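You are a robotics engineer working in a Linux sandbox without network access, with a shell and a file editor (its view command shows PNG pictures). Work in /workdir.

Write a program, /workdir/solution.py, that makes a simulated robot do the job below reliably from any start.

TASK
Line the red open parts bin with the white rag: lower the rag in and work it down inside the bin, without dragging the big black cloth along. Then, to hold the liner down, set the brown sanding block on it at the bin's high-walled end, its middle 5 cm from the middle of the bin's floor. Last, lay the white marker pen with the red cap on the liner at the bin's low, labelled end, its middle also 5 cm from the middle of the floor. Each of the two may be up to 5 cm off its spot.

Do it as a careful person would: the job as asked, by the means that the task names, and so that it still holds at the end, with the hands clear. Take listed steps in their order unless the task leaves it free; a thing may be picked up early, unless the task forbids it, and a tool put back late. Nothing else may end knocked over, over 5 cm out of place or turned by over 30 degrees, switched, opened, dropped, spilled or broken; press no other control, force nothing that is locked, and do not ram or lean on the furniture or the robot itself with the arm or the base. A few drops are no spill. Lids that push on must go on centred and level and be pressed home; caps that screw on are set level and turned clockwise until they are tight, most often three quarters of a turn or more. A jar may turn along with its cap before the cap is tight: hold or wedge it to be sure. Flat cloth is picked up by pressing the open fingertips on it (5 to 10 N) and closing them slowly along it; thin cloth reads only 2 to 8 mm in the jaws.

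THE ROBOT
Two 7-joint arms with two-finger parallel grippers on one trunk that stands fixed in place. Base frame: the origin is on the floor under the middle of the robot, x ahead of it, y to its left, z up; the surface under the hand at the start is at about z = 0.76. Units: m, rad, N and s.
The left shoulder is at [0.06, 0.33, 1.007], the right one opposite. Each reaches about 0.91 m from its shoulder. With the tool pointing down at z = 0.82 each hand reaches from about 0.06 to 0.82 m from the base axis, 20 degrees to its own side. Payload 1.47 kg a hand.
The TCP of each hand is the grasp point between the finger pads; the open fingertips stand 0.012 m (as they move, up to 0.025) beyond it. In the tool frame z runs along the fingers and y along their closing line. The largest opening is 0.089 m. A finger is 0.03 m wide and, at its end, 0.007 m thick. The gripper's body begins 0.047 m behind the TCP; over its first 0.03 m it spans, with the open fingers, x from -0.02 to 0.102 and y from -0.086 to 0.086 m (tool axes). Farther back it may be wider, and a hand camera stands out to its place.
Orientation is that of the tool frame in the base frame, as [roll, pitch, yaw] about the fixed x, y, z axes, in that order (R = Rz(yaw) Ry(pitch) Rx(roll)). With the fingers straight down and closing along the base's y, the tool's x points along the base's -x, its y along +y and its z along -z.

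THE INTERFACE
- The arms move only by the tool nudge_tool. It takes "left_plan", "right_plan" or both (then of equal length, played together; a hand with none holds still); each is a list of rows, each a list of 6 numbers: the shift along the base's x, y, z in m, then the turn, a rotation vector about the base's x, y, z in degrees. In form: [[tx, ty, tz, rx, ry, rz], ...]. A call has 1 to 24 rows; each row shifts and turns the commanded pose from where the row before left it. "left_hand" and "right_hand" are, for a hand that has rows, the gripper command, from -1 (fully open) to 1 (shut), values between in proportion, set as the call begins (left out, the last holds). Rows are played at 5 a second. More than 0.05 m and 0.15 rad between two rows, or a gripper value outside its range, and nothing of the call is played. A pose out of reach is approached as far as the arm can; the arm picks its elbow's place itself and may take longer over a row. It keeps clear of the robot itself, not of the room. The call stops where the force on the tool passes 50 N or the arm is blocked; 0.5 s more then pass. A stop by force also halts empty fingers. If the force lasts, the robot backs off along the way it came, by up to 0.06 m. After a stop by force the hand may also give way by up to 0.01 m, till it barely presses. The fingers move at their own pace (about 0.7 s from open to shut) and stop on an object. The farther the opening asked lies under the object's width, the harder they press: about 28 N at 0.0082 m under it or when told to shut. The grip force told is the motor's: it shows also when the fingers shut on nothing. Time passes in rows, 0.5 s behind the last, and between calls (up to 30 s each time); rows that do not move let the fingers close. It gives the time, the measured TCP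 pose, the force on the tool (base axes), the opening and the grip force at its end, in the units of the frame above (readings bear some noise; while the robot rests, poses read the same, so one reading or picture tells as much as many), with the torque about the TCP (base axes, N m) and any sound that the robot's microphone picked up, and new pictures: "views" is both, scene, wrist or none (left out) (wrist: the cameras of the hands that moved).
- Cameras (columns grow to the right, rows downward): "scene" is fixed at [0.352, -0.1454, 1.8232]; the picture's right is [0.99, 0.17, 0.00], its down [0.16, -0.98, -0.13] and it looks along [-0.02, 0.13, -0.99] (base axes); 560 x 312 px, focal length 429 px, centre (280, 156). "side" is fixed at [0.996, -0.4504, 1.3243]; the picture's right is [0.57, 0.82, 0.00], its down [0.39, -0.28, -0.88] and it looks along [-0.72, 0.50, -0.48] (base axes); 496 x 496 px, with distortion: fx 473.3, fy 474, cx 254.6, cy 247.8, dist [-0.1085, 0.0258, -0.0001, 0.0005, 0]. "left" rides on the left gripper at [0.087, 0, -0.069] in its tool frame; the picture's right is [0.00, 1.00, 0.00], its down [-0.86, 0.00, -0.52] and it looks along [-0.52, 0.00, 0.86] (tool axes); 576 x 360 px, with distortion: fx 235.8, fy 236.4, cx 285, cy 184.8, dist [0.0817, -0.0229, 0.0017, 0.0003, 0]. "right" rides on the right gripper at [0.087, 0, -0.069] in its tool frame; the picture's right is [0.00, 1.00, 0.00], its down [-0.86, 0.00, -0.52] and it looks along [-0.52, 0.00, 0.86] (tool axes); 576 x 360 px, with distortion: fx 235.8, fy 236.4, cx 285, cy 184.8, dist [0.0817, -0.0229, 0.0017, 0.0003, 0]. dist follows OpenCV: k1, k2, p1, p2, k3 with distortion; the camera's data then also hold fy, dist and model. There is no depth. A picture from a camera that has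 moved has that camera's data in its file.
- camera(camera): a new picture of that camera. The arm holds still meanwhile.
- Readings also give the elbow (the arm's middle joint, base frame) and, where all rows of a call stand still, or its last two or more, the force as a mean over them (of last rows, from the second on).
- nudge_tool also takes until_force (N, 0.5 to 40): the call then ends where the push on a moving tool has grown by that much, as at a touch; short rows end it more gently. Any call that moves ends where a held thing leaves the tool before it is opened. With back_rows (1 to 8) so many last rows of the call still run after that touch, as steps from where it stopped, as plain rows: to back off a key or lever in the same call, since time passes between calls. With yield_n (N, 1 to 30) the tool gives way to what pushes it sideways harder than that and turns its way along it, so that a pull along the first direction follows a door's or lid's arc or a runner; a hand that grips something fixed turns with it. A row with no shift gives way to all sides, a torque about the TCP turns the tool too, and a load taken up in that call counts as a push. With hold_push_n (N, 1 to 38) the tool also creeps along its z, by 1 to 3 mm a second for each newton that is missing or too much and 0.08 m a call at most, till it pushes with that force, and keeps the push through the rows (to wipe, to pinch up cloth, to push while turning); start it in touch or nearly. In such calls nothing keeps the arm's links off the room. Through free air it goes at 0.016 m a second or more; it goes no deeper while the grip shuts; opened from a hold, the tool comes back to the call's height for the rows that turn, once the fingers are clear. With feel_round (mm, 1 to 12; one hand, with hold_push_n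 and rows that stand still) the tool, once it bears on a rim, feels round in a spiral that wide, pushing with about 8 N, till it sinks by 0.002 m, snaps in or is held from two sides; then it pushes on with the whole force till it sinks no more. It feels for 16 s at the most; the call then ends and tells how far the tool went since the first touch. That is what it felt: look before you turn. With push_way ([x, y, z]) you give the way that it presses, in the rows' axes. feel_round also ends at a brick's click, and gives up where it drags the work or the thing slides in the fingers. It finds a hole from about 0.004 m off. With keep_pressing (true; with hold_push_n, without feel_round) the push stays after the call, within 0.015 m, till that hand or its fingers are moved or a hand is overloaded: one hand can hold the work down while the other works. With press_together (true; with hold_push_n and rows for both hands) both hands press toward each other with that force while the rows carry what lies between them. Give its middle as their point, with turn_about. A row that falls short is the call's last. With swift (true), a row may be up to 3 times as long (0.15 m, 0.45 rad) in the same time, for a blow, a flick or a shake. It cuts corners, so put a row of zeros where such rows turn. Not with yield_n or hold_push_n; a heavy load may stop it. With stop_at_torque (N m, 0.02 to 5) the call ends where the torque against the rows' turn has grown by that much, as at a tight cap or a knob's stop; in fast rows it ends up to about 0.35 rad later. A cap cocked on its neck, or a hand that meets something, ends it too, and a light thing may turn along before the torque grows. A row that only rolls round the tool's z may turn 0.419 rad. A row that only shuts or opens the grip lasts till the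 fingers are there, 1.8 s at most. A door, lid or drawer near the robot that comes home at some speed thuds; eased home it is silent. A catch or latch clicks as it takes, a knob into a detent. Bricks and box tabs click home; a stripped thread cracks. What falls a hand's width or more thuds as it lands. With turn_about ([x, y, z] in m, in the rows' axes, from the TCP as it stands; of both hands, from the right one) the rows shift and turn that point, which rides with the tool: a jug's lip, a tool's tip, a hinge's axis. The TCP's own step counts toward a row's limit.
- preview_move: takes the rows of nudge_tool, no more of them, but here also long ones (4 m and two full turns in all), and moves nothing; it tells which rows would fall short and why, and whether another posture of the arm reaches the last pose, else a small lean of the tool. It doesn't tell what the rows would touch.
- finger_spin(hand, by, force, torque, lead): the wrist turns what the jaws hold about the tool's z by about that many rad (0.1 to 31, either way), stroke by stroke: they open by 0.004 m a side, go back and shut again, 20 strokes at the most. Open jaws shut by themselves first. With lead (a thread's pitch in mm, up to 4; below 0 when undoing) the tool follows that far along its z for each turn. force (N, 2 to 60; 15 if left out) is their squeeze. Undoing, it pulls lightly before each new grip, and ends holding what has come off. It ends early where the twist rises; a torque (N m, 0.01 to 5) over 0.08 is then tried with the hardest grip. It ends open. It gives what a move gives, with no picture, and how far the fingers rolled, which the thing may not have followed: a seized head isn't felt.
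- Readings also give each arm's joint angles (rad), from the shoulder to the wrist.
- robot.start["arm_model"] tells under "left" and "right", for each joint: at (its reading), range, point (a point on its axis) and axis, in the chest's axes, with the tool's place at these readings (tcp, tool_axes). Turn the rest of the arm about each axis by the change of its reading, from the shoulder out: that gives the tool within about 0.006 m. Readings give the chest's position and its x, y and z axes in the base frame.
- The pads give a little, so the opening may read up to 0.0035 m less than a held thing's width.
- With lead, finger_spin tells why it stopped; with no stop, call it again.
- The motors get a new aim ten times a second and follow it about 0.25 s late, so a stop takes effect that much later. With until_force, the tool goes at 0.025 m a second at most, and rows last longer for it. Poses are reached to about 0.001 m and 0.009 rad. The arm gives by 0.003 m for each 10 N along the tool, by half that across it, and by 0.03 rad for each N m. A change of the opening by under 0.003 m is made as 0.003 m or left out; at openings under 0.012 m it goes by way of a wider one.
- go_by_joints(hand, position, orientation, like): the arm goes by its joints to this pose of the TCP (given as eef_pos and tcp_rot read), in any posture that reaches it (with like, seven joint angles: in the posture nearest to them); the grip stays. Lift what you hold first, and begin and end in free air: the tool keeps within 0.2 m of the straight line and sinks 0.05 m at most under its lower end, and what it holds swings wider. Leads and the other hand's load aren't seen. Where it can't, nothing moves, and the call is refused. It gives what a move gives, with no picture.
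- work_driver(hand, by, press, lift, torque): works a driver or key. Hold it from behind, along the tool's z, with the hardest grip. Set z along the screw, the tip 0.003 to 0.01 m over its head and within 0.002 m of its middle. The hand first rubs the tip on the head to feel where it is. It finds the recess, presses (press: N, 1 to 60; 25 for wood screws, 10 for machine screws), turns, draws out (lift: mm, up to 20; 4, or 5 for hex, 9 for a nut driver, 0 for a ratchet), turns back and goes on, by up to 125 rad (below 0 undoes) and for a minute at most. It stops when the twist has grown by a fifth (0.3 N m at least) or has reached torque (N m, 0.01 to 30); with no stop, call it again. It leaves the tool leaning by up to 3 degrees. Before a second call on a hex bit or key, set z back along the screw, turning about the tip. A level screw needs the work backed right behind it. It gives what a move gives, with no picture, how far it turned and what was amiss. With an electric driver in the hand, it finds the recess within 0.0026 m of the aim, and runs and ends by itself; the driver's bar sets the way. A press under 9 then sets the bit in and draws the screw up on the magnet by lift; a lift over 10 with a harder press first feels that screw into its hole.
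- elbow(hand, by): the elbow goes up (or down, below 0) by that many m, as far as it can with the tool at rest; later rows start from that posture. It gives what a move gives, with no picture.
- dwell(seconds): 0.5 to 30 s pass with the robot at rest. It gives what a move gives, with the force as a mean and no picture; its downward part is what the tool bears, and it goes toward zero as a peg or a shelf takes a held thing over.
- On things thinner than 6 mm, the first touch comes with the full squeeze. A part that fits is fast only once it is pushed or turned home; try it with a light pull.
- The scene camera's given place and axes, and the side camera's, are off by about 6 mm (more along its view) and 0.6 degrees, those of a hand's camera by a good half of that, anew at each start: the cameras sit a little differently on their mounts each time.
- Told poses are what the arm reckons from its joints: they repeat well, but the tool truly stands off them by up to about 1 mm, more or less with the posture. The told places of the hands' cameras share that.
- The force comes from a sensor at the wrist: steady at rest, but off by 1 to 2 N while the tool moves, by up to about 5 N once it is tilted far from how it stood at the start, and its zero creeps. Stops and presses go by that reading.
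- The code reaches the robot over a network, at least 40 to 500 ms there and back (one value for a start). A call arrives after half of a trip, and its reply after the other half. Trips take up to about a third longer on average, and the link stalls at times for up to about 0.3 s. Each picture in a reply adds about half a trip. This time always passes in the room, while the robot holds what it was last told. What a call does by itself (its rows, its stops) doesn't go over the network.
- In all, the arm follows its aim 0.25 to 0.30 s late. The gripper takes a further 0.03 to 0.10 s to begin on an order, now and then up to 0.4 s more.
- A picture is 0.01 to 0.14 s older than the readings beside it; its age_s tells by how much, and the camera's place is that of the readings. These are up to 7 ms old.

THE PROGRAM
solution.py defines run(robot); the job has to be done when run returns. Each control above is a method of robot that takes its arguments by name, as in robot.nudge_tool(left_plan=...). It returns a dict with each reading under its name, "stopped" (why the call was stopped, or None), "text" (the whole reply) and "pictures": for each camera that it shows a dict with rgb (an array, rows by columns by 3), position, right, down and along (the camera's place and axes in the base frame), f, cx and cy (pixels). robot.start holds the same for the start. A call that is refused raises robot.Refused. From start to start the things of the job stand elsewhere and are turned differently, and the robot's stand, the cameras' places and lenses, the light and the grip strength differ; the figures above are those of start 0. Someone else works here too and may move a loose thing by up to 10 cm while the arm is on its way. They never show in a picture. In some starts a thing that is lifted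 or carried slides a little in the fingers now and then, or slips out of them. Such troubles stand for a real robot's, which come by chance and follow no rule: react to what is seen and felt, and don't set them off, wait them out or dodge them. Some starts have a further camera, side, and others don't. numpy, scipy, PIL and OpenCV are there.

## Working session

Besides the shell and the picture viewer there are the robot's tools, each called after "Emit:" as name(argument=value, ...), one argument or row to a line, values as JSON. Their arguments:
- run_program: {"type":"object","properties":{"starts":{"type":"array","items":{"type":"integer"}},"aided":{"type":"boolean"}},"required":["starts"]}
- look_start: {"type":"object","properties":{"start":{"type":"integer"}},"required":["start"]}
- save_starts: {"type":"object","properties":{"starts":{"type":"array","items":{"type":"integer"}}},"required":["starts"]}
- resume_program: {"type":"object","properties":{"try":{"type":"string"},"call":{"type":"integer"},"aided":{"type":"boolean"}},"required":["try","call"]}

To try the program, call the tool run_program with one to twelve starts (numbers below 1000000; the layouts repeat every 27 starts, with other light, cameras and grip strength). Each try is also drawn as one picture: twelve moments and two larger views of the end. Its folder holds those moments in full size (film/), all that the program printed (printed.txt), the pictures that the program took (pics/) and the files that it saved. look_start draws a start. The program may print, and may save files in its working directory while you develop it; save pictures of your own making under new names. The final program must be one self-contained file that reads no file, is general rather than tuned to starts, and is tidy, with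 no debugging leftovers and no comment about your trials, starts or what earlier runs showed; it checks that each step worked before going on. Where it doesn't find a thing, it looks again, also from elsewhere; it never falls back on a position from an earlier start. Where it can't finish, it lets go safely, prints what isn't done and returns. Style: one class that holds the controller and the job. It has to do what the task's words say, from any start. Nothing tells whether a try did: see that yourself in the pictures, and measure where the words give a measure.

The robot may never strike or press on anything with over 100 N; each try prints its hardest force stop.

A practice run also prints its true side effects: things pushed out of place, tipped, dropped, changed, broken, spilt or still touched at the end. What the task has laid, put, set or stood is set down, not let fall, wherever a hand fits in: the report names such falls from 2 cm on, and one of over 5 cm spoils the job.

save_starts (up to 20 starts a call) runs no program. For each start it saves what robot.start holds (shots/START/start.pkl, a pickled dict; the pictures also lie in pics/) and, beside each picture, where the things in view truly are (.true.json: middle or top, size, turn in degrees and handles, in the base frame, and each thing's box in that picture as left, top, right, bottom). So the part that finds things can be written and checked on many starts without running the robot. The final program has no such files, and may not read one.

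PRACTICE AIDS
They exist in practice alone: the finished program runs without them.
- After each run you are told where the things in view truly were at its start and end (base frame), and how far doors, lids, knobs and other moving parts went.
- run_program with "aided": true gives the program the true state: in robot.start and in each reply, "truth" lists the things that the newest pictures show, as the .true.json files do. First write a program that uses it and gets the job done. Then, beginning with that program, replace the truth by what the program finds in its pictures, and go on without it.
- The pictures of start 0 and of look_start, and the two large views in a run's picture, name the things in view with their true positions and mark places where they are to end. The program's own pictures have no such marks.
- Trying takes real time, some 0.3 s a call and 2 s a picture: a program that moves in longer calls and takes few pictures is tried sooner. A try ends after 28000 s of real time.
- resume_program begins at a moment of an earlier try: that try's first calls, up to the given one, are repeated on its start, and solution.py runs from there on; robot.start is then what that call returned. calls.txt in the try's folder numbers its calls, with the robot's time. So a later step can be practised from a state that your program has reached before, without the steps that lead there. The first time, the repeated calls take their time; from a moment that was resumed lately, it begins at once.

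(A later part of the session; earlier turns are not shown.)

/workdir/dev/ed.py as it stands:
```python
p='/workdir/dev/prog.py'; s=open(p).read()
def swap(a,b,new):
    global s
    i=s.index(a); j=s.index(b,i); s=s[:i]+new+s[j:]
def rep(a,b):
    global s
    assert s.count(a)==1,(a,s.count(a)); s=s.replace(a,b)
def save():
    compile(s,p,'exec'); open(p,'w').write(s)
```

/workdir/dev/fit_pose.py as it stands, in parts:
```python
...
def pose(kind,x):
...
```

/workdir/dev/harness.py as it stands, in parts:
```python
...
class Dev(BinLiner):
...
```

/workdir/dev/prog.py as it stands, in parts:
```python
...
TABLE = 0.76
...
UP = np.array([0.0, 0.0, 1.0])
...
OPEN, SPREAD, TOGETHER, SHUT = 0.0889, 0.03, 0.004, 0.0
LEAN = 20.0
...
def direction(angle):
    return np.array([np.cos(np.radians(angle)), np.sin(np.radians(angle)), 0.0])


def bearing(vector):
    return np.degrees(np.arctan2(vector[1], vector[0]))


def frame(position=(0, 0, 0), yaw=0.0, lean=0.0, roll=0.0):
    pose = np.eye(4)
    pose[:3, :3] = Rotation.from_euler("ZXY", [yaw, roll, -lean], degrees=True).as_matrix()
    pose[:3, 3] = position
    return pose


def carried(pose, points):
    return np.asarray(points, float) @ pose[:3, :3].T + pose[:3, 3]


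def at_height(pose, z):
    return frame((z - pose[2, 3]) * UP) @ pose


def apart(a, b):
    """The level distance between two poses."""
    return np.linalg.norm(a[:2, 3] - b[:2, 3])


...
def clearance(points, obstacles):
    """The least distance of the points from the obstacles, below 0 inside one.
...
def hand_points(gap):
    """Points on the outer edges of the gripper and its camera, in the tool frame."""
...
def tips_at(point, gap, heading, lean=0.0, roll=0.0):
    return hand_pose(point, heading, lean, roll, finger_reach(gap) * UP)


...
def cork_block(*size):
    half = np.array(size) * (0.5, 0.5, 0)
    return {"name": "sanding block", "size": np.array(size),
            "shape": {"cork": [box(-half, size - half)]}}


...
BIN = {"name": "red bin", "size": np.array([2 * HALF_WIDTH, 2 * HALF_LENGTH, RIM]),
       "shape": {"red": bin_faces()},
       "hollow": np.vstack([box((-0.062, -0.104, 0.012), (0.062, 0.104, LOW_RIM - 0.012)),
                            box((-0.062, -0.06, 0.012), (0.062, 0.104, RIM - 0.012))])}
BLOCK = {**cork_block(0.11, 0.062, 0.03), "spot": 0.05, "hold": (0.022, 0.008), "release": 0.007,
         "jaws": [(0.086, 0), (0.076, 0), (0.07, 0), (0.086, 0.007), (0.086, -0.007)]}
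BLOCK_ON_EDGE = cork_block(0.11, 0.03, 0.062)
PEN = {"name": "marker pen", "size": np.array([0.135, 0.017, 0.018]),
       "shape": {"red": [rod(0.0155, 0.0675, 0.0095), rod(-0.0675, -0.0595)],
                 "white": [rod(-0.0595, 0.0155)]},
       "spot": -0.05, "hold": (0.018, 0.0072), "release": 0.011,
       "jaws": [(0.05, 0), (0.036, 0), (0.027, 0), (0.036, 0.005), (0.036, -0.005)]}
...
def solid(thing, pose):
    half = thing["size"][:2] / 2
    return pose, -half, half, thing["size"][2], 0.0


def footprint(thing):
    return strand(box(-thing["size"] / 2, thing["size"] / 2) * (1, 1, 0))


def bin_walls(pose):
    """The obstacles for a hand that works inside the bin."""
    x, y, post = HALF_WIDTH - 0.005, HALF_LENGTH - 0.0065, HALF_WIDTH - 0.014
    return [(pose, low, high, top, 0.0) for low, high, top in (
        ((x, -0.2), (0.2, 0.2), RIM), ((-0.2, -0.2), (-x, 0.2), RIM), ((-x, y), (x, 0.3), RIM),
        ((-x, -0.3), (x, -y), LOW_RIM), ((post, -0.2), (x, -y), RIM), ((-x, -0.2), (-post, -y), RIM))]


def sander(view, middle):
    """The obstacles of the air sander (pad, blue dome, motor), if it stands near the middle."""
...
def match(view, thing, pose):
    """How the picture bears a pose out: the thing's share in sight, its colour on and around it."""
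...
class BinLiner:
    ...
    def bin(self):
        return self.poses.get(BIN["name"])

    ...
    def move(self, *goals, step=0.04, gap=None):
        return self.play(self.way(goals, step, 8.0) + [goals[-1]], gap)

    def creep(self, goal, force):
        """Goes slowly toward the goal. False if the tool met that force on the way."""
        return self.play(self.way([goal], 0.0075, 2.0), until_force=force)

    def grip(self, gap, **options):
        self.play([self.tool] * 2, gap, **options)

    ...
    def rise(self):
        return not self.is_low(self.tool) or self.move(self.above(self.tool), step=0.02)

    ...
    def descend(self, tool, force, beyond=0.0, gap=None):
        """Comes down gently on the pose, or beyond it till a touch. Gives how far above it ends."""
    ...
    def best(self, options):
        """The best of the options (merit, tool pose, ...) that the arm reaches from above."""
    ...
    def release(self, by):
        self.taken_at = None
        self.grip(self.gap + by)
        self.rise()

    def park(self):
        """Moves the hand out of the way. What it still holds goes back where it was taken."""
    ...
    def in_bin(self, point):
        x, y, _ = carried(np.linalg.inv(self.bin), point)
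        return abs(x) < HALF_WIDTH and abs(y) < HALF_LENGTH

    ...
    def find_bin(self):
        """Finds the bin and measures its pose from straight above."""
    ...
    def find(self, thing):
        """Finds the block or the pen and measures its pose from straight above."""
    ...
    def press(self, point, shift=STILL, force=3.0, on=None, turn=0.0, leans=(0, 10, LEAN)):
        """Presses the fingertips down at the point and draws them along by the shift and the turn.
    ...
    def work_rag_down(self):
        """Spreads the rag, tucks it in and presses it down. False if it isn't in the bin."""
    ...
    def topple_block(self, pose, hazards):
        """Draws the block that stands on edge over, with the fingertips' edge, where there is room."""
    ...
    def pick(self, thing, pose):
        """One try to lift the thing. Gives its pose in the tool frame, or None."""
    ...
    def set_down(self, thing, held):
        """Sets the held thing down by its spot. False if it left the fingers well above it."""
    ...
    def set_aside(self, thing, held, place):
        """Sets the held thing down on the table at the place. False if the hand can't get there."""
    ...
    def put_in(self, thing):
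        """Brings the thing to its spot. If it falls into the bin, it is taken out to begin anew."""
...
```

```bash
cd /workdir; sed -n 14,75p runs/030_start2/log.txt | cut -c1-210
```

```text
  #10 see sanding block EDGE None
#11 t=138.4/53 r n=5 right=-1.00 [0.452, -0.042, 1.165] F [0.1, 0.2, -0.2] gap 0.0888 J7 -1.7 
  #12 see sanding block [ 0.455 -0.205  0.76 ] err [ -1.1  -6.8 -16. ] 16.4 tilt 90 [1.   0.69 0.04] sc 689
  #12 see sanding block EDGE [ 0.452 -0.194  0.76 ] err [-3.9  4.4  0. ] 2.7 tilt 90 [1.  0.9 0. ] sc 1155
#13 t=142.6/65 r n=9 right=-1.00 [0.488, -0.248, 1.015] F [0.1, 0.1, 0.1] gap 0.0888 J7 -2.2 
  #14 see red bin None
  #14 see sanding block None
  #14 see sanding block EDGE [ 0.455 -0.195  0.76 ] err [-1.2  2.6  0. ] 0.0 tilt 90 [1.   0.93 0.  ] sc 2095
  press [ 0.455 -0.195  0.822] [ 0.043 -0.039 -0.   ] 
  best 20 0.0129 [138.  20.   0.] tw 118
#15 t=146.0/75 r n=5 right=0.33 [0.45, -0.19, 0.95] F [0.1, 0.1, -0.3] gap 0.03 J7 -2.4 
#16 t=151.2/81 r n=16 until=3.00 [0.451, -0.19, 0.85] F [-0.1, -0.3, 0.0] gap 0.03 J7 -2.1 STOP row 16 (right hand): force by as much as was 
#17 t=154.2/87 r n=12 hold_=3.00 [0.493, -0.23, 0.85] F [-1.1, 0.3, 3.4] gap 0.03 J7 -2.1 
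  truth sanding block [0.456, -0.198, 0.791] 48.0 -> [0.499, -0.237, 0.791] 48.0 91
#18 t=156.2/90 r n=6 [0.493, -0.23, 0.949] F [0.2, -0.2, -0.4] gap 0.03 J7 -2.2 
#19 t=157.6/92 r n=3 right=-1.00 [0.507, -0.234, 1.015] F [0.1, 0.1, -0.3] gap 0.0888 J7 -2.2 
  #20 see red bin None
  #20 see sanding block [ 0.498 -0.238  0.76 ] err [ -0.8  -1.  -16. ] 18.0 tilt 90 [1.   0.62 0.03] sc 877
  #20 see sanding block EDGE [ 0.495 -0.234  0.76 ] err [-4.1  2.9  0. ] 0.3 tilt 90 [1.  0.9 0. ] sc 2136
#21 t=160.3/98 r n=3 right=-1.00 [0.548, -0.272, 1.015] F [0.2, -0.2, -0.3] gap 0.0888 J7 -2.2 
  #22 see red bin None
  #22 see sanding block None
  #22 see sanding block EDGE [ 0.497 -0.235  0.76 ] err [-2.2  1.8  0. ] -0.3 tilt 90 [1.   0.91 0.  ] sc 2024
  press [ 0.497 -0.235  0.822] [-0.043  0.039  0.   ] 
  best 20 0.0129 [138.  20.   0.] tw 125
#23 t=163.6/106 r n=5 right=0.33 [0.493, -0.231, 0.951] F [0.2, -0.1, -0.2] gap 0.0296 J7 -2.2 
#24 t=168.7/115 r n=16 until=3.00 [0.493, -0.23, 0.85] F [0.0, -0.5, 0.7] gap 0.0296 J7 -2.1 STOP row 15 (right hand): force by as much as was 
#25 t=171.8/123 r n=12 hold_=3.00 [0.45, -0.191, 0.845] F [0.2, -0.3, -0.1] gap 0.0296 J7 -2.1 
#26 t=173.9/128 r n=7 [0.45, -0.192, 0.95] F [-0.1, 0.1, -0.1] gap 0.0296 J7 -2.1 
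#27 t=175.8/133 r n=5 right=-1.00 [0.538, -0.285, 1.015] F [-0.1, -0.2, -0.4] gap 0.0884 J7 -2.1 
  #28 see red bin None
  #28 see sanding block None
  #28 see sanding block EDGE [ 0.496 -0.235  0.76 ] err [-2.   1.4  0. ] 0.2 tilt 90 [1.   0.92 0.  ] sc 2073
  press [ 0.496 -0.235  0.822] [-0.043  0.039  0.   ] 
  best 20 0.0129 [138.  20.   0.] tw 125
#29 t=178.6/139 r n=5 right=0.33 [0.492, -0.23, 0.95] F [0.1, -0.4, -0.2] gap 0.0304 J7 -2.1 
#30 t=183.6/148 r n=16 until=3.00 [0.492, -0.23, 0.85] F [0.2, -0.5, 0.8] gap 0.0304 J7 -2.1 STOP row 16 (right hand): force by as much as was 
#31 t=186.7/156 r n=12 hold_=3.00 [0.449, -0.19, 0.844] F [0.0, -0.3, -0.5] gap 0.0304 J7 -2.0 
#32 t=188.8/159 r n=7 [0.448, -0.191, 0.95] F [0.2, -0.3, -0.3] gap 0.0304 J7 -2.0 
#33 t=190.8/163 r n=5 right=-1.00 [0.538, -0.284, 1.014] F [-0.4, -0.4, -0.1] gap 0.0888 J7 -2.0 
  #34 see red bin None
  #34 see sanding block None
  #34 see sanding block EDGE [ 0.496 -0.234  0.76 ] err [-2.5  1.2  0. ] -0.7 tilt 90 [1.   0.92 0.  ] sc 2090
  press [ 0.496 -0.234  0.822] [-0.043  0.039  0.   ] 
  best 20 0.0129 [137.  20.   0.] tw 124
#35 t=193.8/170 r n=5 right=0.33 [0.491, -0.229, 0.95] F [0.3, -0.5, -0.3] gap 0.0296 J7 -2.1 
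#36 t=198.8/180 r n=16 until=3.00 [0.492, -0.229, 0.85] F [-0.1, -0.4, 0.6] gap 0.0296 J7 -2.0 STOP row 15 (right hand): force by as much as was 
#37 t=201.9/187 r n=12 hold_=3.00 [0.448, -0.19, 0.844] F [0.2, -0.4, -0.3] gap 0.0296 J7 -1.9 
#38 t=204.1/191 r n=7 [0.449, -0.19, 0.95] F [0.0, -0.4, -0.2] gap 0.0296 J7 -1.9 
#39 t=206.1/196 r n=5 right=-1.00 [0.538, -0.284, 1.015] F [-0.2, 0.1, -0.4] gap 0.0888 J7 -2.0 
  #40 see red bin None
  #40 see sanding block None
  #40 see sanding block EDGE [ 0.496 -0.234  0.76 ] err [-2.9  0.7  0. ] 0.4 tilt 90 [1.   0.91 0.  ] sc 2056
  press [ 0.496 -0.234  0.822] [-0.043  0.039  0.   ] 
  best 20 0.0129 [138.  20.   0.] tw 125
#41 t=208.9/204 r n=5 right=0.33 [0.491, -0.229, 0.95] F [0.4, -0.3, 0.0] gap 0.0304 J7 -2.0 
#42 t=213.9/217 r n=16 until=3.00 [0.491, -0.229, 0.85] F [0.1, -0.3, -0.1] gap 0.0304 J7 -2.0 STOP row 16 (right hand): force by as much as was 
#43 t=217.0/227 r n=12 hold_=3.00 [0.448, -0.19, 0.844] F [-0.1, -0.3, -0.3] gap 0.0304 J7 -1.9 
#44 t=219.1/230 r n=7 [0.448, -0.19, 0.949] F [-0.1, -0.4, -0.6] gap 0.0304 J7 -1.9 
#45 t=220.9/234 r n=5 right=-1.00 [0.538, -0.283, 1.015] F [-0.1, 0.0, -0.4] gap 0.0888 J7 -1.9 
  #46 see red bin None
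  #46 see sanding block None
```

View /workdir/runs/030_start2/film.png

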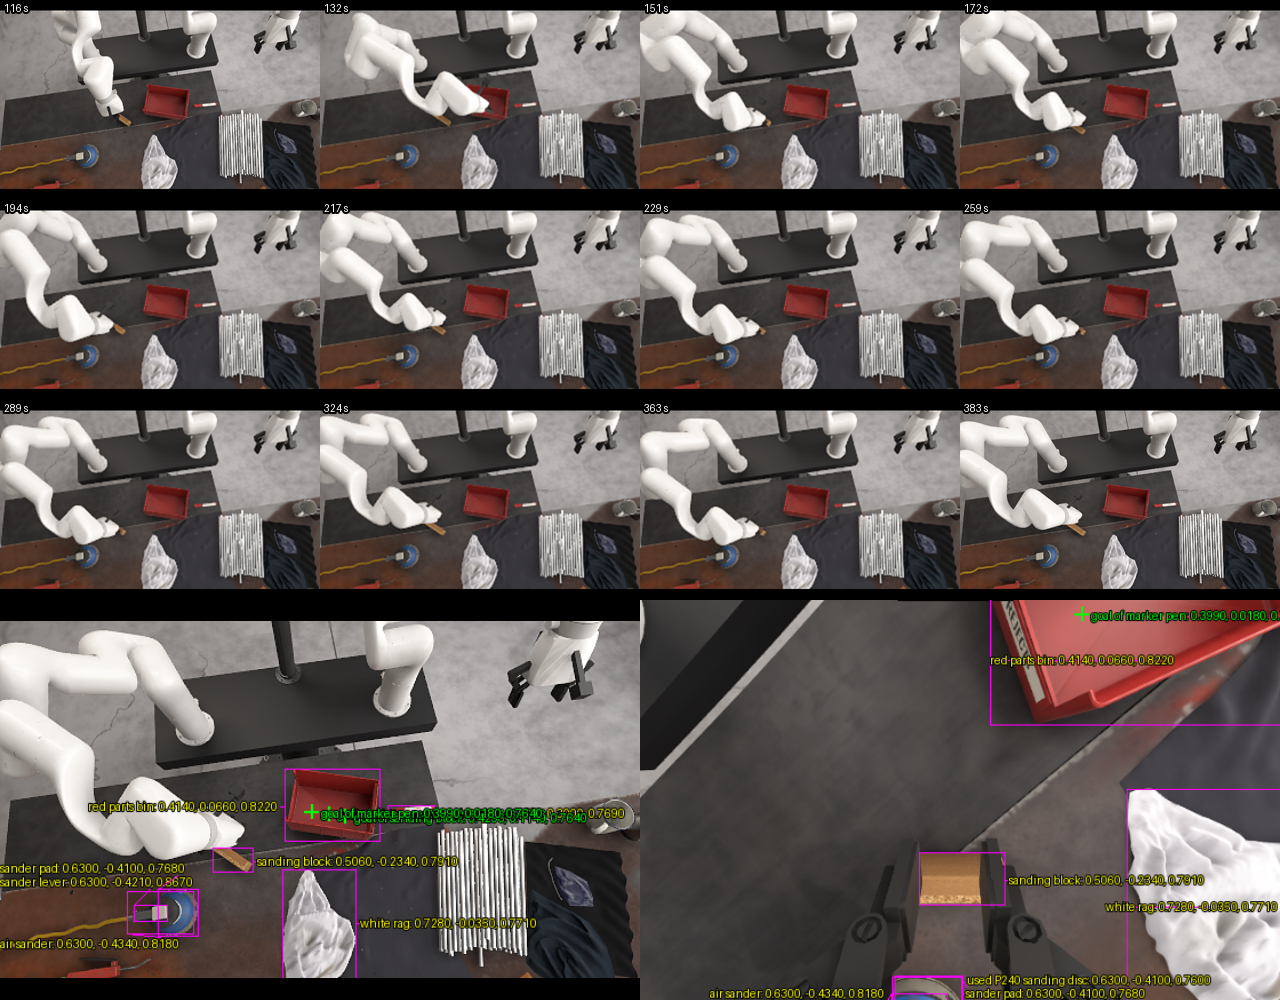

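```bash
cd /workdir
python - <<'E'
import sys; sys.path.insert(0,'dev')
import ed
ed.rep('''BLOCK_ON_EDGE = cork_block(0.11, 0.03, 0.062)
''','''BLOCK_ON_EDGE = {**BLOCK, **cork_block(0.11, 0.03, 0.062), "hold": (0.015, 0.035),
                 "jaws": [(0.06, 0), (0.044, 0)]}
''')
ed.rep('''        self.block_on_edge = False
''','''        self.stance = None
''')
ed.rep('''        self.poses[thing["name"]] = pose
        self.block_on_edge = stance is BLOCK_ON_EDGE
''','''        self.poses[thing["name"]], self.stance = pose, stance
''')
ed.rep('''                  if thing is not but and thing["name"] in self.poses]
''','''                  if thing["name"] in self.poses and not (but and but["name"] == thing["name"])]
''')
ed.swap('''    def topple_block(''','''    def pick(''','''    def topple_block(self, pose):
        """Pushes the block that stands on edge over, near its top, toward where there is room."""
        obstacles = self.obstacles(pose[:3, 3], BLOCK) + sander(self.view, pose[:3, 3])
        options = []
        for side, heading, lean in itertools.product((1, -1), (90, -90), (0, LEAN)):
            point = carried(pose, (0, -0.04 * side, 0.044))
            tool = tips_at(point, SPREAD, bearing(pose[:3, 0]) + heading, lean)
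            pushed = frame(0.05 * side * pose[:3, 1]) @ tool
            swept = np.vstack([carried(end, hand_points(SPREAD)) for end in (tool, pushed)])
            fallen = carried(pose @ frame((0, 0.046 * side, 0)), footprint(BLOCK))
            room = clearance(np.vstack([swept, fallen]), obstacles)
            if room > 0.002:
                options.append((min(room, 0.05) - 1e-4 * lean, tool, pushed))
        plan = self.best(options)
        if plan is None:
            away = direction(bearing(pose[:3, 3] - self.bin[:3, 3]))
            self.press(carried(pose, BLOCK_ON_EDGE["size"][2] * UP), 0.04 * away, on=BLOCK)
        elif self.descend(plan[1], 3.0, gap=SPREAD) < 0.008:
            self.creep(plan[2], 6.0)
        self.rise()

''')
ed.rep('''        if self.block_on_edge:
            self.topple_block(pose, hazards)
            return None
''','')
ed.swap('''            held, is_set = self.pick(thing, pose), False''','''        raise RuntimeError(f"the {name} won't come''','''            stance, inside, is_set = self.stance, self.in_bin(pose[:3, 3]), False
            origin = pose if origin is None and not inside else origin
            if stance is BLOCK_ON_EDGE and not inside:
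                self.topple_block(pose)
                continue
            held = self.pick(stance, pose)
            if held is None:
                continue
            aside = inside and origin is not None and self.set_aside(stance, held, origin)
            is_set = not aside and self.set_down(stance, held)
            self.poses[name] = at_height(self.tool @ held, TABLE)
            self.release(thing["release"])
            if aside and thing is BLOCK:
                self.work_rag_down()
''')
ed.rep('''            if match(view, PEN, pose)[1] > 0.18:
                found = self.poses[PEN["name"]] = pose
''','''            if match(view, PEN, pose)[1] > 0.18:
                found = self.poses[PEN["name"]] = pose
                self.stance = PEN
''')
ed.save()
E
grep -n block_on_edge dev/prog.py dev/harness.py; cat solution.py
```

```text
import sys; sys.path.insert(0,'/workdir/dev')
from harness import *
def run(robot):
    d=Dev(robot); d.hand='right'; d.find_bin(); d.calibrate()
    d.put_in(BLOCK); d.park()
```

Emit:
resume_program(
  try="019_start2",
  call=67,
  aided=true,
)

```text
start 2: the program crashed; ended at 468 s after 165 calls; force stops 0; side effects: none; picture: runs/031_start2/film.png
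truly, at the start (base frame, m): white rag middle [0.728, -0.035, 0.771], its own corners [[0.571, -0.034, 0.762], [0.65, -0.093, 0.761], [0.902, -0.116, 0.761], [0.785, 0.069, 0.761]], 90% lying open; red parts bin middle [0.414, 0.066, 0.822], turned -18.0 degrees; sanding block middle [0.456, -0.193, 0.775], turned 7.0 degrees; reject bin top [0.414, 0.066, 0.764], turned -18.0 degrees; marker pen middle [0.446, 0.3, 0.769], turned -93.0 degrees
truly, at the end (base frame, m): white rag middle [0.728, -0.035, 0.771], its own corners [[0.571, -0.034, 0.762], [0.65, -0.093, 0.761], [0.902, -0.116, 0.761], [0.785, 0.069, 0.761]], 90% lying open; red parts bin middle [0.414, 0.066, 0.822], turned -18.0 degrees; sanding block middle [0.449, -0.203, 0.791], turned 48.0 degrees; reject bin top [0.414, 0.066, 0.764], turned -18.0 degrees; marker pen middle [0.446, 0.3, 0.769], turned -93.0 degrees; sander lever middle [0.63, -0.421, 0.867], turned to -11.0 degrees (shut -11.0, open 1.0); air sander middle [0.63, -0.434, 0.818], turned -90.0 degrees; sander pad middle [0.63, -0.41, 0.768], turned to -0.0 degrees (shut 0.0, open 360.0); used P240 sanding disc middle [0.63, -0.41, 0.76], turned -90.0 degrees
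truly, parts that move: sander lever turns from -11 (shut) to 1 (open) degrees: -11 at the start, -11 to -11 on the way, -11 at the end; sander pad turns from 0 (shut) to 360 (open) degrees: -0 at the start, -0 to -0 on the way, -0 at the end; blow gun trigger turns from 0 (shut) to 15 (open) degrees: -0 at the start, -0 to -0 on the way, -0 at the end
Traceback (most recent call last):
  File "solution.py", line 5, in run
    d.put_in(BLOCK); d.park()
    ~~~~~~~~^^^^^^^
  File "/workdir/dev/prog.py", line 1186, in put_in
    raise RuntimeError(f"the {name} won't come onto its spot")
RuntimeError: the sanding block won't come onto its spot
```

```bash
cd /workdir; sed -n 18,62p runs/031_start2/log.txt | cut -c1-210
```

```text
#13 t=139.9/46 r n=9 right=-1.00 [0.487, -0.248, 1.016] F [0.0, -0.1, -0.1] gap 0.0888 J7 -1.9 
  #14 see red bin None
  #14 see sanding block None
  #14 see sanding block EDGE [ 0.454 -0.196  0.76 ] err [-2.2  2.5  0. ] 0.2 tilt 90 [1.   0.93 0.  ] sc 2075
  best 8 0.0480 [138.  20.   0.] tw 115
#15 t=142.6/52 r n=5 right=0.33 [0.431, -0.174, 0.95] F [0.3, -0.2, -0.1] gap 0.03 J7 -2.0 
#16 t=148.2/63 r n=17 until=3.00 [0.43, -0.174, 0.827] F [-0.1, 0.0, 0.2] gap 0.03 J7 -2.0 
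#17 t=151.0/69 r n=7 until=6.00 [0.468, -0.208, 0.828] F [-0.5, 0.3, 1.7] gap 0.03 J7 -2.0 
  truth sanding block [0.456, -0.198, 0.791] 48.0 -> [0.489, -0.228, 0.791] 48.0 90
#18 t=153.2/75 r n=8 [0.468, -0.208, 0.95] F [-0.2, -0.1, -0.1] gap 0.03 J7 -2.1 
#19 t=154.7/78 r n=3 right=-1.00 [0.504, -0.238, 1.015] F [0.0, -0.5, -0.3] gap 0.0888 J7 -2.1 
  #20 see red bin None
  #20 see sanding block None
  #20 see sanding block EDGE [ 0.485 -0.225  0.76 ] err [-4.  3.  0.] 0.2 tilt 90 [1.  0.9 0. ] sc 2081
#21 t=157.0/83 r n=3 right=-1.00 [0.536, -0.264, 1.015] F [0.3, -0.2, -0.1] gap 0.0888 J7 -2.1 
  #22 see red bin None
  #22 see sanding block None
  #22 see sanding block EDGE [ 0.487 -0.226  0.76 ] err [-2.3  1.7  0. ] 0.4 tilt 90 [1.   0.91 0.  ] sc 2036
  best 8 0.0500 [-42.  -0.   0.] tw -51
#23 t=163.5/94 r n=24 right=0.33 [0.522, -0.254, 0.963] F [0.0, -0.2, -0.3] gap 0.0296 J7 -0.3 
#24 t=165.6/97 r n=7 right=0.33 [0.519, -0.252, 0.949] F [0.3, -0.1, 0.1] gap 0.0296 J7 0.3 
#25 t=171.0/107 r n=17 until=3.00 [0.517, -0.254, 0.828] F [-0.1, -0.3, 0.1] gap 0.0296 J7 0.2 
#26 t=173.8/112 r n=7 until=6.00 [0.479, -0.219, 0.83] F [0.1, -0.1, 0.1] gap 0.0296 J7 0.2 
  truth sanding block [0.489, -0.228, 0.791] 48.0 -> [0.457, -0.199, 0.791] 49.0 90
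#27 t=176.0/116 r n=8 [0.479, -0.219, 0.95] F [0.0, -0.2, -0.2] gap 0.0296 J7 0.3 
#28 t=177.7/119 r n=4 right=-1.00 [0.438, -0.183, 1.016] F [0.3, -0.2, -0.3] gap 0.0888 J7 0.5 
  #29 see red bin None
  #29 see sanding block None
  #29 see sanding block EDGE [ 0.46  -0.199  0.76 ] err [2.7 0.3 0. ] -1.4 tilt 90 [1.  0.9 0. ] sc 2016
  best 8 0.0480 [138.  20.   0.] tw 116
#30 t=184.1/132 r n=24 right=0.33 [0.436, -0.178, 0.953] F [0.2, -0.4, -0.4] gap 0.03 J7 -2.3 
#31 t=185.1/134 r n=2 right=0.33 [0.437, -0.177, 0.95] F [-0.1, -0.3, -0.2] gap 0.03 J7 -2.3 
#32 t=190.8/143 r n=17 until=3.00 [0.436, -0.177, 0.828] F [-0.3, -0.4, -0.1] gap 0.03 J7 -2.3 
#33 t=193.5/149 r n=7 until=6.00 [0.473, -0.212, 0.827] F [0.0, -0.3, -0.1] gap 0.03 J7 -2.3 
  truth sanding block [0.457, -0.199, 0.791] 49.0 -> [0.494, -0.233, 0.791] 48.0 90
#34 t=195.8/152 r n=8 [0.474, -0.211, 0.95] F [0.2, -0.1, -0.3] gap 0.03 J7 -2.3 
#35 t=197.2/155 r n=3 right=-1.00 [0.509, -0.241, 1.015] F [0.0, -0.2, -0.3] gap 0.0884 J7 -2.3 
  #36 see red bin None
  #36 see sanding block None
  #36 see sanding block EDGE [ 0.489 -0.231  0.76 ] err [-4.8  2.4  0. ] -0.1 tilt 90 [1.  0.9 0. ] sc 2080
#37 t=199.6/159 r n=3 right=-1.00 [0.541, -0.271, 1.015] F [0.1, -0.1, -0.4] gap 0.0884 J7 -2.3 
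  #38 see red bin None
  #38 see sanding block None
  #38 see sanding block EDGE [ 0.49  -0.232  0.76 ] err [-4.4  0.9  0. ] -0.2 tilt 90 [1.   0.91 0.  ] sc 2063
  best 8 0.0500 [-42.  -0.   0.] tw -51
```

```bash
cd /workdir; python - <<'E'
import sys; sys.path.insert(0,'dev')
import ed
ed.rep('''        """Pushes the block that stands on edge over, near its top, toward where there is room."""''','''        """Tips the block that stands on edge over with a rising push, toward where there is room."""''')
ed.rep("(0, -0.04 * side, 0.044)","(0, -0.04 * side, 0.037)")
ed.rep("frame(0.05 * side * pose[:3, 1]) @ tool","frame(0.05 * side * pose[:3, 1] + 0.026 * UP) @ tool")
ed.save()
E
cat > solution.py <<'E'
import sys; sys.path.insert(0,'/workdir/dev')
from harness import *
def run(robot):
    d=Dev(robot); d.hand='right'; d.find_bin()
    for i in range(4):
        pose=d.find(BLOCK)
        print(i,'on edge' if d.stance is BLOCK_ON_EDGE else 'flat')
        if d.stance is BLOCK: break
        d.topple_block(pose)
    d.park()
E
```

```text
(no output)
```

Emit:
resume_program(
  try="019_start2",
  call=67,
  aided=true,
)

```text
start 2: the program ran to its end; ended at 208 s after 41 calls; force stops 0; side effects: none; picture: runs/032_start2/film.png
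truly, at the start (base frame, m): white rag middle [0.728, -0.035, 0.771], its own corners [[0.571, -0.034, 0.762], [0.65, -0.093, 0.761], [0.902, -0.116, 0.761], [0.785, 0.069, 0.761]], 90% lying open; red parts bin middle [0.414, 0.066, 0.822], turned -18.0 degrees; sanding block middle [0.456, -0.193, 0.775], turned 7.0 degrees; reject bin top [0.414, 0.066, 0.764], turned -18.0 degrees; marker pen middle [0.446, 0.3, 0.769], turned -93.0 degrees
truly, at the end (base frame, m): white rag middle [0.728, -0.035, 0.771], its own corners [[0.571, -0.034, 0.762], [0.65, -0.093, 0.761], [0.902, -0.116, 0.761], [0.785, 0.069, 0.761]], 90% lying open; red parts bin middle [0.414, 0.066, 0.822], turned -18.0 degrees; sanding block middle [0.448, -0.192, 0.791], turned 49.0 degrees; reject bin top [0.414, 0.066, 0.764], turned -18.0 degrees; marker pen middle [0.446, 0.3, 0.769], turned -93.0 degrees; sander lever middle [0.63, -0.421, 0.867], turned to -11.0 degrees (shut -11.0, open 1.0)
truly, parts that move: sander lever turns from -11 (shut) to 1 (open) degrees: -11 at the start, -11 to -11 on the way, -11 at the end; sander pad turns from 0 (shut) to 360 (open) degrees: -0 at the start, -0 to -0 on the way, -0 at the end; blow gun trigger turns from 0 (shut) to 15 (open) degrees: -0 at the start, -0 to -0 on the way, -0 at the end
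0 on edge
1 on edge
2 on edge
3 on edge
```

```bash
cd /workdir; grep -v "see red\|see sanding block None" runs/032_start2/log.txt | sed -n 8,50p | cut -c1-190; ls runs/032_start2/film; cat runs/032_start2/calls.txt | sed -n 66,100p | cut -c1-100
```

```text
#8 t=136.8/25 r n=18 until=3.00 [0.427, -0.173, 0.821] F [-0.4, 0.0, -0.1] gap 0.03 J7 -2.3 
#9 t=139.8/28 r n=8 until=6.00 [0.464, -0.208, 0.847] F [0.0, 0.0, -0.3] gap 0.03 J7 -2.3 
  truth sanding block [0.456, -0.198, 0.791] 48.0 -> [0.475, -0.216, 0.794] 49.0 108
#10 t=141.8/31 r n=7 [0.464, -0.207, 0.95] F [0.1, 0.1, -0.4] gap 0.03 J7 -2.3 
  truth sanding block [0.475, -0.216, 0.794] 49.0 -> [0.467, -0.209, 0.791] 49.0 90
#11 t=143.5/32 r n=4 right=-1.00 [0.501, -0.236, 1.015] F [-0.2, -0.1, -0.2] gap 0.0884 J7 -2.3 
  #12 see sanding block EDGE [ 0.466 -0.212  0.76 ] err [-1.  -3.3  0. ] -0.3 tilt 90 [1.   0.92 0.  ] sc 2035
  best 8 0.0500 [-41.  -0.   0.] tw -53
#13 t=150.1/39 r n=24 right=0.33 [0.497, -0.239, 0.963] F [-0.1, 0.1, 0.2] gap 0.0296 J7 0.1 
#14 t=152.2/42 r n=7 right=0.33 [0.495, -0.24, 0.949] F [-0.1, 0.0, -0.1] gap 0.0296 J7 0.7 
#15 t=158.1/47 r n=17 until=3.00 [0.495, -0.24, 0.822] F [0.1, 0.1, 0.0] gap 0.0296 J7 0.6 
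#16 t=161.1/50 r n=8 until=6.00 [0.459, -0.206, 0.847] F [0.0, -0.2, -0.3] gap 0.0296 J7 0.8 
  truth sanding block [0.467, -0.209, 0.791] 49.0 -> [0.443, -0.187, 0.793] 49.0 78
#17 t=163.2/52 r n=7 [0.459, -0.205, 0.95] F [0.2, -0.2, -0.1] gap 0.0296 J7 0.7 
#18 t=164.8/54 r n=4 right=-1.00 [0.418, -0.169, 1.015] F [0.2, -0.4, -0.3] gap 0.0888 J7 0.8 
  #19 see sanding block EDGE [ 0.448 -0.187  0.76 ] err [0.1 4.3 0. ] 0.2 tilt 90 [1.  0.9 0. ] sc 1999
  best 8 0.0480 [139.  20.   0.] tw 115
#20 t=171.4/62 r n=24 right=0.33 [0.425, -0.167, 0.952] F [0.3, -0.3, 0.3] gap 0.0296 J7 -2.3 
#21 t=172.5/63 r n=2 right=0.33 [0.426, -0.166, 0.95] F [0.3, 0.0, 0.1] gap 0.0296 J7 -2.4 
#22 t=178.4/68 r n=18 until=3.00 [0.423, -0.166, 0.82] F [0.1, -0.1, 0.2] gap 0.0296 J7 -2.3 
#23 t=181.3/71 r n=8 until=6.00 [0.462, -0.199, 0.846] F [0.0, 0.0, -0.2] gap 0.0296 J7 -2.3 
  truth sanding block [0.448, -0.191, 0.791] 49.0 -> [0.473, -0.214, 0.793] 49.0 100
#24 t=183.4/74 r n=7 [0.462, -0.199, 0.95] F [0.1, -0.3, -0.2] gap 0.0296 J7 -2.3 
#25 t=184.9/75 r n=3 right=-1.00 [0.499, -0.228, 1.015] F [0.0, -0.2, -0.6] gap 0.0888 J7 -2.3 
  #26 see sanding block EDGE [ 0.468 -0.213  0.76 ] err [-0.7 -2.   0. ] 0.2 tilt 90 [1.   0.91 0.  ] sc 2039
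  best 8 0.0500 [-41.  -0.   0.] tw -53
#27 t=191.8/83 r n=24 right=0.33 [0.499, -0.237, 0.962] F [-0.1, -0.1, 0.0] gap 0.03 J7 0.1 
#28 t=193.9/85 r n=7 right=0.33 [0.498, -0.239, 0.949] F [0.0, -0.2, -0.5] gap 0.03 J7 0.7 
#29 t=199.8/90 r n=17 until=3.00 [0.499, -0.239, 0.821] F [0.3, -0.3, 0.0] gap 0.03 J7 1.3 
#30 t=202.8/93 r n=8 until=6.00 [0.461, -0.206, 0.848] F [0.4, -0.5, -0.5] gap 0.03 J7 1.2 
  truth sanding block [0.469, -0.211, 0.791] 49.0 -> [0.444, -0.188, 0.793] 49.0 80
#31 t=204.8/96 r n=7 [0.461, -0.206, 0.95] F [0.3, -0.2, -0.4] gap 0.03 J7 1.3 
#32 t=207.7/98 r n=11 right=-1.00 [0.319, -0.52, 1.12] F [0.2, -0.1, 0.0] gap 0.0884 J7 0.3 
00_116s.png
01_123s.png
02_131s.png
03_140s.png
04_150s.png
05_158s.png
06_158s.png
07_171s.png
08_181s.png
09_192s.png
10_203s.png
11_208s.png
66 116.1 s preview_move
67 117.6 s nudge_tool
68 117.7 s camera
69 118.4 s preview_move
70 120.5 s nudge_tool
71 120.7 s camera
72 121.5 s camera
73 122.8 s preview_move
74 124.9 s nudge_tool
75 125.1 s camera
76 126.2 s preview_move
77 131.1 s nudge_tool
78 136.8 s nudge_tool
79 139.8 s nudge_tool
80 141.8 s nudge_tool
81 142.0 s preview_move
82 143.5 s nudge_tool
83 143.6 s camera
84 144.6 s preview_move
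85 150.1 s nudge_tool
86 152.2 s nudge_tool
87 158.1 s nudge_tool
88 161.1 s nudge_tool
89 163.2 s nudge_tool
90 163.3 s preview_move
91 164.8 s nudge_tool
92 164.9 s camera
93 165.8 s preview_move
94 171.4 s nudge_tool
95 172.5 s nudge_tool
96 178.4 s nudge_tool
97 181.3 s nudge_tool
98 183.4 s nudge_tool
99 183.6 s preview_move
100 184.9 s nudge_tool
```

```bash
cd /workdir
python - <<'E'
import sys; sys.path.insert(0,'dev')
import ed
ed.swap('''    def topple_block(''','''    def pick(''','')
ed.rep('"hold": (0.015, 0.035)','"hold": (0.005, 0.046)')
ed.rep('''        self.stance = None
''','''        self.stance = None
        self.hazards = []
''')
ed.rep('''        return others + (bin_walls(self.bin) if self.in_bin(point) else [solid(BIN, self.bin)])
''','''        if self.in_bin(point):
            return others + bin_walls(self.bin)
        return others + [solid(BIN, self.bin)] + self.hazards
''')
ed.rep('''                if pose is not None and apart(pose, guess) < 0.04:
                    return pose
''','''                if pose is not None and apart(pose, guess) < 0.04:
                    self.hazards = sander(self.view, pose[:3, 3]) or self.hazards
                    return pose
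''')
ed.rep('''        hazards = sander(self.view, pose[:3, 3])
''','')
ed.s=ed.s.replace("pose, hazards)","pose)").replace("goal, hazards)","goal)").replace(", thing) + hazards",", thing)")
ed.swap('''    def set_aside(''','''    def put_in(''','''    def set_aside(self, thing, held, place):
        """Sets the held thing down on the table at the place. False if the hand can't get there.

        A block that stood on edge is tilted past its tipping point, so that it comes to lie flat.
        """
        obstacles, options = self.obstacles(place[:3, 3], thing), []
        gap, rolls = (OPEN, (50, -50)) if thing is BLOCK_ON_EDGE else (self.gap, (0,))
        for turn, roll in itertools.product((0, 180), rolls):
            tool = place @ frame(yaw=turn, roll=roll) @ np.linalg.inv(held)
            room = clearance(carried(tool, hand_points(gap + 0.01 * (gap < OPEN))), obstacles)
            options += [(min(room, 0.06), tool)] if room > 0 else []
        plan = self.best(options)
        if plan is None:
            return False
        self.descend(plan[1], 3.5, 0.015)
        if thing is BLOCK_ON_EDGE:
            self.grip(OPEN)
            self.move(self.tool @ frame(-0.03 * UP))
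        return True

''')
ed.rep('''        gap, rolls = (OPEN, (50, -50)) if thing is BLOCK_ON_EDGE else (self.gap, (0,))
''','''        on_edge = thing is BLOCK_ON_EDGE
        gripper = hand_points(OPEN if on_edge else self.gap + thing["release"])
''')
ed.rep("in itertools.product((0, 180), rolls):","in itertools.product((0, 180), (50, -50) if on_edge else (0,)):")
ed.rep("carried(tool, hand_points(gap + 0.01 * (gap < OPEN)))","carried(tool, gripper)")
ed.rep('''        if thing is BLOCK_ON_EDGE:
            self.grip(OPEN)''','''        if on_edge:
            self.grip(OPEN)''')
ed.swap('''            origin = pose if origin is None and not inside else origin''','''        raise RuntimeError(f"the {name} won't come''','''            place = place if inside else pose
            held = self.pick(stance, pose)
            if held is None:
                continue
            astray = place is not None and (inside or stance is BLOCK_ON_EDGE)
            aside = astray and self.set_aside(stance, held, place)
            is_set = not aside and self.set_down(stance, held)
            self.poses[name] = place if aside else at_height(self.tool @ held, TABLE)
            self.release(thing["release"])
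            if aside and inside and thing is BLOCK:
                self.work_rag_down()
''')
ed.rep('name, is_set, origin = thing["name"], False, None','name, is_set, place = thing["name"], False, None')
ed.save()
E
grep -n "hazards" dev/prog.py; sed -n '/def put_in/,/# -- the job/p' dev/prog.py
cat > solution.py <<'E'
import sys; sys.path.insert(0,'/workdir/dev')
from harness import *
def run(robot):
    d=Dev(robot); d.hand='right'; d.find_bin()
    for i in range(5):
        pose=d.find(BLOCK)
        print(i,'on edge' if d.stance is BLOCK_ON_EDGE else 'flat')
        if d.stance is BLOCK: break
        h=d.pick(BLOCK_ON_EDGE,pose)
        if h is None: print('no hold'); continue
        print(d.set_aside(BLOCK_ON_EDGE,h,pose)); d.release(.007)
    d.park()
E
```

```text
541:        self.hazards = []
837:                    self.hazards = sander(self.view, pose[:3, 3]) or self.hazards
865:        return others + [solid(BIN, self.bin)] + self.hazards
    def put_in(self, thing):
        """Brings the thing to its spot. If it falls into the bin, it is taken out to begin anew."""
        name, is_set, place = thing["name"], False, None
        for tries in range(16):
            pose = self.find(thing)
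            off = apart(pose, self.bin @ frame((0, thing["spot"], 0)))
            if off < 0.042 and is_set:
                print(f"The {name} is set down {100 * off:.1f} cm from its spot.")
                return
            if off < 0.042 and tries >= 12:
                print(f"The {name} fell onto its spot and could not be set down anew.")
                return
            stance, inside, is_set = self.stance, self.in_bin(pose[:3, 3]), False
            place = place if inside else pose
            held = self.pick(stance, pose)
            if held is None:
                continue
            astray = place is not None and (inside or stance is BLOCK_ON_EDGE)
            aside = astray and self.set_aside(stance, held, place)
            is_set = not aside and self.set_down(stance, held)
            self.poses[name] = place if aside else at_height(self.tool @ held, TABLE)
            self.release(thing["release"])
            if aside and inside and thing is BLOCK:
                self.work_rag_down()
        raise RuntimeError(f"the {name} won't come onto its spot")

    # -- the job
```

Emit:
resume_program(
  try="019_start2",
  call=67,
  aided=true,
)

```text
start 2: the program ran to its end; ended at 202 s after 54 calls; force stops 0; side effects: none; picture: runs/033_start2/film.png
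truly, at the start (base frame, m): white rag middle [0.728, -0.035, 0.771], its own corners [[0.571, -0.034, 0.762], [0.65, -0.093, 0.761], [0.902, -0.116, 0.761], [0.785, 0.069, 0.761]], 90% lying open; red parts bin middle [0.414, 0.066, 0.822], turned -18.0 degrees; sanding block middle [0.456, -0.193, 0.775], turned 7.0 degrees; reject bin top [0.414, 0.066, 0.764], turned -18.0 degrees; marker pen middle [0.446, 0.3, 0.769], turned -93.0 degrees
truly, at the end (base frame, m): white rag middle [0.728, -0.035, 0.771], its own corners [[0.571, -0.034, 0.762], [0.65, -0.093, 0.761], [0.902, -0.116, 0.761], [0.785, 0.069, 0.761]], 90% lying open; red parts bin middle [0.414, 0.066, 0.822], turned -18.0 degrees; sanding block middle [0.446, -0.155, 0.775], turned 165.0 degrees; reject bin top [0.414, 0.066, 0.764], turned -18.0 degrees; marker pen middle [0.446, 0.3, 0.769], turned -93.0 degrees; sander lever middle [0.63, -0.421, 0.867], turned to -11.0 degrees (shut -11.0, open 1.0)
truly, parts that move: sander lever turns from -11 (shut) to 1 (open) degrees: -11 at the start, -11 to -11 on the way, -11 at the end; sander pad turns from 0 (shut) to 360 (open) degrees: -0 at the start, -0 to -0 on the way, -0 at the end
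0 on edge
True
1 on edge
no hold
2 on edge
True
3 flat
```

```bash
cd /workdir; grep -v "see red\|see sanding block None" runs/033_start2/log.txt | sed -n 5,80p | cut -c1-190
```

```text
  #6 see sanding block EDGE [ 0.451 -0.195  0.76 ] err [-4.6  3.4  0. ] -0.5 tilt 90 [1.   0.92 0.  ] sc 2102
  best 4 0.0240 [48. 20.  0.] tw 29
#7 t=127.9/18 r n=7 right=-1.00 [0.45, -0.196, 0.95] F [-0.2, 0.0, -0.4] gap 0.0888 J7 -1.1 
  #8 see sanding block EDGE [ 0.451 -0.197  0.76 ] err [-4.7  0.8  0. ] 0.2 tilt 90 [1.  0.9 0. ] sc 2860
#9 t=129.4/20 r n=2 right=-0.35 [0.449, -0.201, 0.95] F [-0.1, -0.3, -0.1] gap 0.06 J7 -1.1 
#10 t=134.8/27 r n=17 until=4.00 [0.449, -0.2, 0.829] F [-0.3, 0.1, 0.2] gap 0.06 J7 -1.2 
#11 t=136.3/28 r n=2 right=1.00 [0.449, -0.2, 0.829] F [0.0, -0.2, 0.4] gap 0.03 J7 -1.2 
  in_fingers err [-1.6 -2.   0.2] 0.1 tilt 90 -> err [-2.9 -3.5  0.2] 0.1 tilt 90
#13 t=139.1/33 r n=9 [0.448, -0.201, 0.98] F [0.3, -0.1, -0.7] gap 0.03 J7 -1.1 
  truth sanding block [0.453, -0.195, 0.791] 48.0 -> [0.453, -0.196, 0.942] 48.0 90
  best 2 0.0372 [-132.   20.  -50.] tw -146
#14 t=144.7/42 r n=24 [0.484, -0.222, 0.979] F [0.5, -0.2, -0.9] gap 0.03 J7 1.2 
  truth sanding block [0.453, -0.196, 0.941] 48.0 -> [0.459, -0.225, 0.95] -97.0 49
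#15 t=146.8/45 r n=7 [0.494, -0.227, 0.98] F [0.1, -0.3, -0.3] gap 0.0 J7 1.7 STOP row 7 (right hand): the held thing left the tool; the commanded pose 
  truth sanding block [0.459, -0.225, 0.95] -97.0 -> [0.42, -0.145, 0.817] -174.0 85
#16 t=148.9/48 r n=2 right=-1.00 [0.494, -0.227, 0.98] F [0.0, 0.0, -0.3] gap 0.0884 J7 1.7 
#17 t=149.9/49 r n=2 [0.517, -0.234, 0.998] F [0.1, 0.0, 0.2] gap 0.0884 J7 1.9 
#18 t=151.0/50 r n=2 right=-1.00 [0.517, -0.234, 0.998] F [-0.1, -0.1, -0.2] gap 0.0884 J7 1.9 
#19 t=154.1/53 r n=11 right=-1.00 [0.48, -0.139, 1.016] F [0.3, -0.2, -0.1] gap 0.0884 J7 1.8 
  #20 see sanding block EDGE [ 0.416 -0.119  0.76 ] err [  3.2  26.6 -24. ] -89.5 tilt 90 [0.76 0.77 0.13] sc 1354
#21 t=156.6/57 r n=4 right=-1.00 [0.433, -0.056, 1.015] F [0.0, -0.4, 0.0] gap 0.0884 J7 1.7 
  #22 see sanding block EDGE [ 0.422 -0.131  0.76 ] err [  8.7  14.7 -24. ] -87.2 tilt 90 [1.   0.69 0.07] sc 1001
  best 4 0.0240 [75. 20.  0.] tw 46
#23 t=163.1/65 r n=24 right=-1.00 [0.421, -0.131, 0.953] F [-0.1, 0.2, 0.3] gap 0.0884 J7 -1.4 
#24 t=164.1/66 r n=2 right=-1.00 [0.42, -0.134, 0.95] F [-0.1, -0.2, -0.3] gap 0.0884 J7 -1.6 
  #25 see sanding block EDGE [ 0.401 -0.169  0.76 ] err [-12.  -22.8 -24. ] 88.7 tilt 90 [1.   0.8  0.09] sc 2135
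#26 t=166.3/69 r n=5 right=-1.00 [0.38, -0.23, 1.015] F [0.1, -0.1, -0.3] gap 0.0884 J7 -1.6 
  #27 see sanding block EDGE [ 0.404 -0.159  0.76 ] err [ -8.6 -13.5 -24. ] -90.0 tilt 90 [1.   0.7  0.06] sc 1040
  best 4 0.0240 [72. 20.  0.] tw 46
#28 t=169.0/73 r n=4 right=-1.00 [0.404, -0.163, 0.95] F [0.0, -0.5, -0.2] gap 0.0884 J7 -1.6 
  #29 see sanding block EDGE [ 0.402 -0.168  0.76 ] err [-10.8 -22.4 -24. ] -89.5 tilt 90 [1.   0.75 0.09] sc 1808
#30 t=170.4/75 r n=2 right=-0.35 [0.401, -0.172, 0.95] F [-0.2, -0.2, 0.0] gap 0.0596 J7 -1.6 
#31 t=175.8/81 r n=17 until=4.00 [0.401, -0.172, 0.83] F [-0.1, -0.2, 0.1] gap 0.0596 J7 -1.8 
#32 t=177.3/83 r n=2 right=1.00 [0.401, -0.172, 0.83] F [0.0, 0.0, -0.2] gap 0.03 J7 -1.8 
  in_fingers err [ -8.4 -24.6 -23.5] -89.4 tilt 91 -> err [ -8.8 -26.  -23.5] -89.4 tilt 91
#34 t=180.1/88 r n=9 [0.401, -0.171, 0.98] F [0.0, -0.2, -1.1] gap 0.03 J7 -1.6 
  truth sanding block [0.41, -0.144, 0.815] -18.0 -> [0.41, -0.144, 0.966] -20.0 91
  best 4 0.0600 [72. 20. 50.] tw 51
#35 t=182.7/93 r n=9 [0.454, -0.18, 0.98] F [0.4, -0.1, -0.8] gap 0.03 J7 -1.0 
  truth sanding block [0.41, -0.144, 0.966] -20.0 -> [0.453, -0.149, 0.971] 162.0 41
#36 t=190.1/104 r n=24 until=3.50 [0.454, -0.179, 0.82] F [0.1, -0.5, -1.1] gap 0.03 J7 -1.0 STOP row 23 (right hand): force by as much as was 
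  truth sanding block [0.453, -0.149, 0.971] 162.0 -> [0.45, -0.147, 0.808] 167.0 40
#37 t=191.6/106 r n=2 right=-1.00 [0.454, -0.18, 0.82] F [0.2, -0.2, -0.4] gap 0.0884 J7 -1.0 
  truth sanding block [0.45, -0.147, 0.808] 167.0 -> [0.465, -0.154, 0.798] 167.0 27
#38 t=192.7/107 r n=2 [0.471, -0.197, 0.838] F [0.1, -0.4, -0.4] gap 0.0884 J7 -1.0 
#39 t=193.8/109 r n=2 right=-1.00 [0.471, -0.196, 0.838] F [0.2, -0.3, -0.4] gap 0.0884 J7 -1.0 
#40 t=195.9/112 r n=7 [0.471, -0.196, 0.95] F [0.1, -0.4, -0.2] gap 0.0884 J7 -1.0 
  truth sanding block [0.465, -0.16, 0.799] 163.0 -> [0.446, -0.155, 0.775] 165.0 0
#41 t=198.5/114 r n=9 right=-1.00 [0.39, -0.232, 1.015] F [0.1, -0.3, -0.3] gap 0.0884 J7 -1.8 
  #42 see sanding block [ 0.44  -0.158  0.76 ] err [-5.9 -2.9  0. ] 0.3 tilt 0 [1.   0.94 0.  ] sc 3777
  #42 see sanding block EDGE None
#43 t=202.3/120 r n=11 right=-1.00 [0.32, -0.52, 1.12] F [0.0, -0.1, -0.2] gap 0.0884 J7 -1.1 
```

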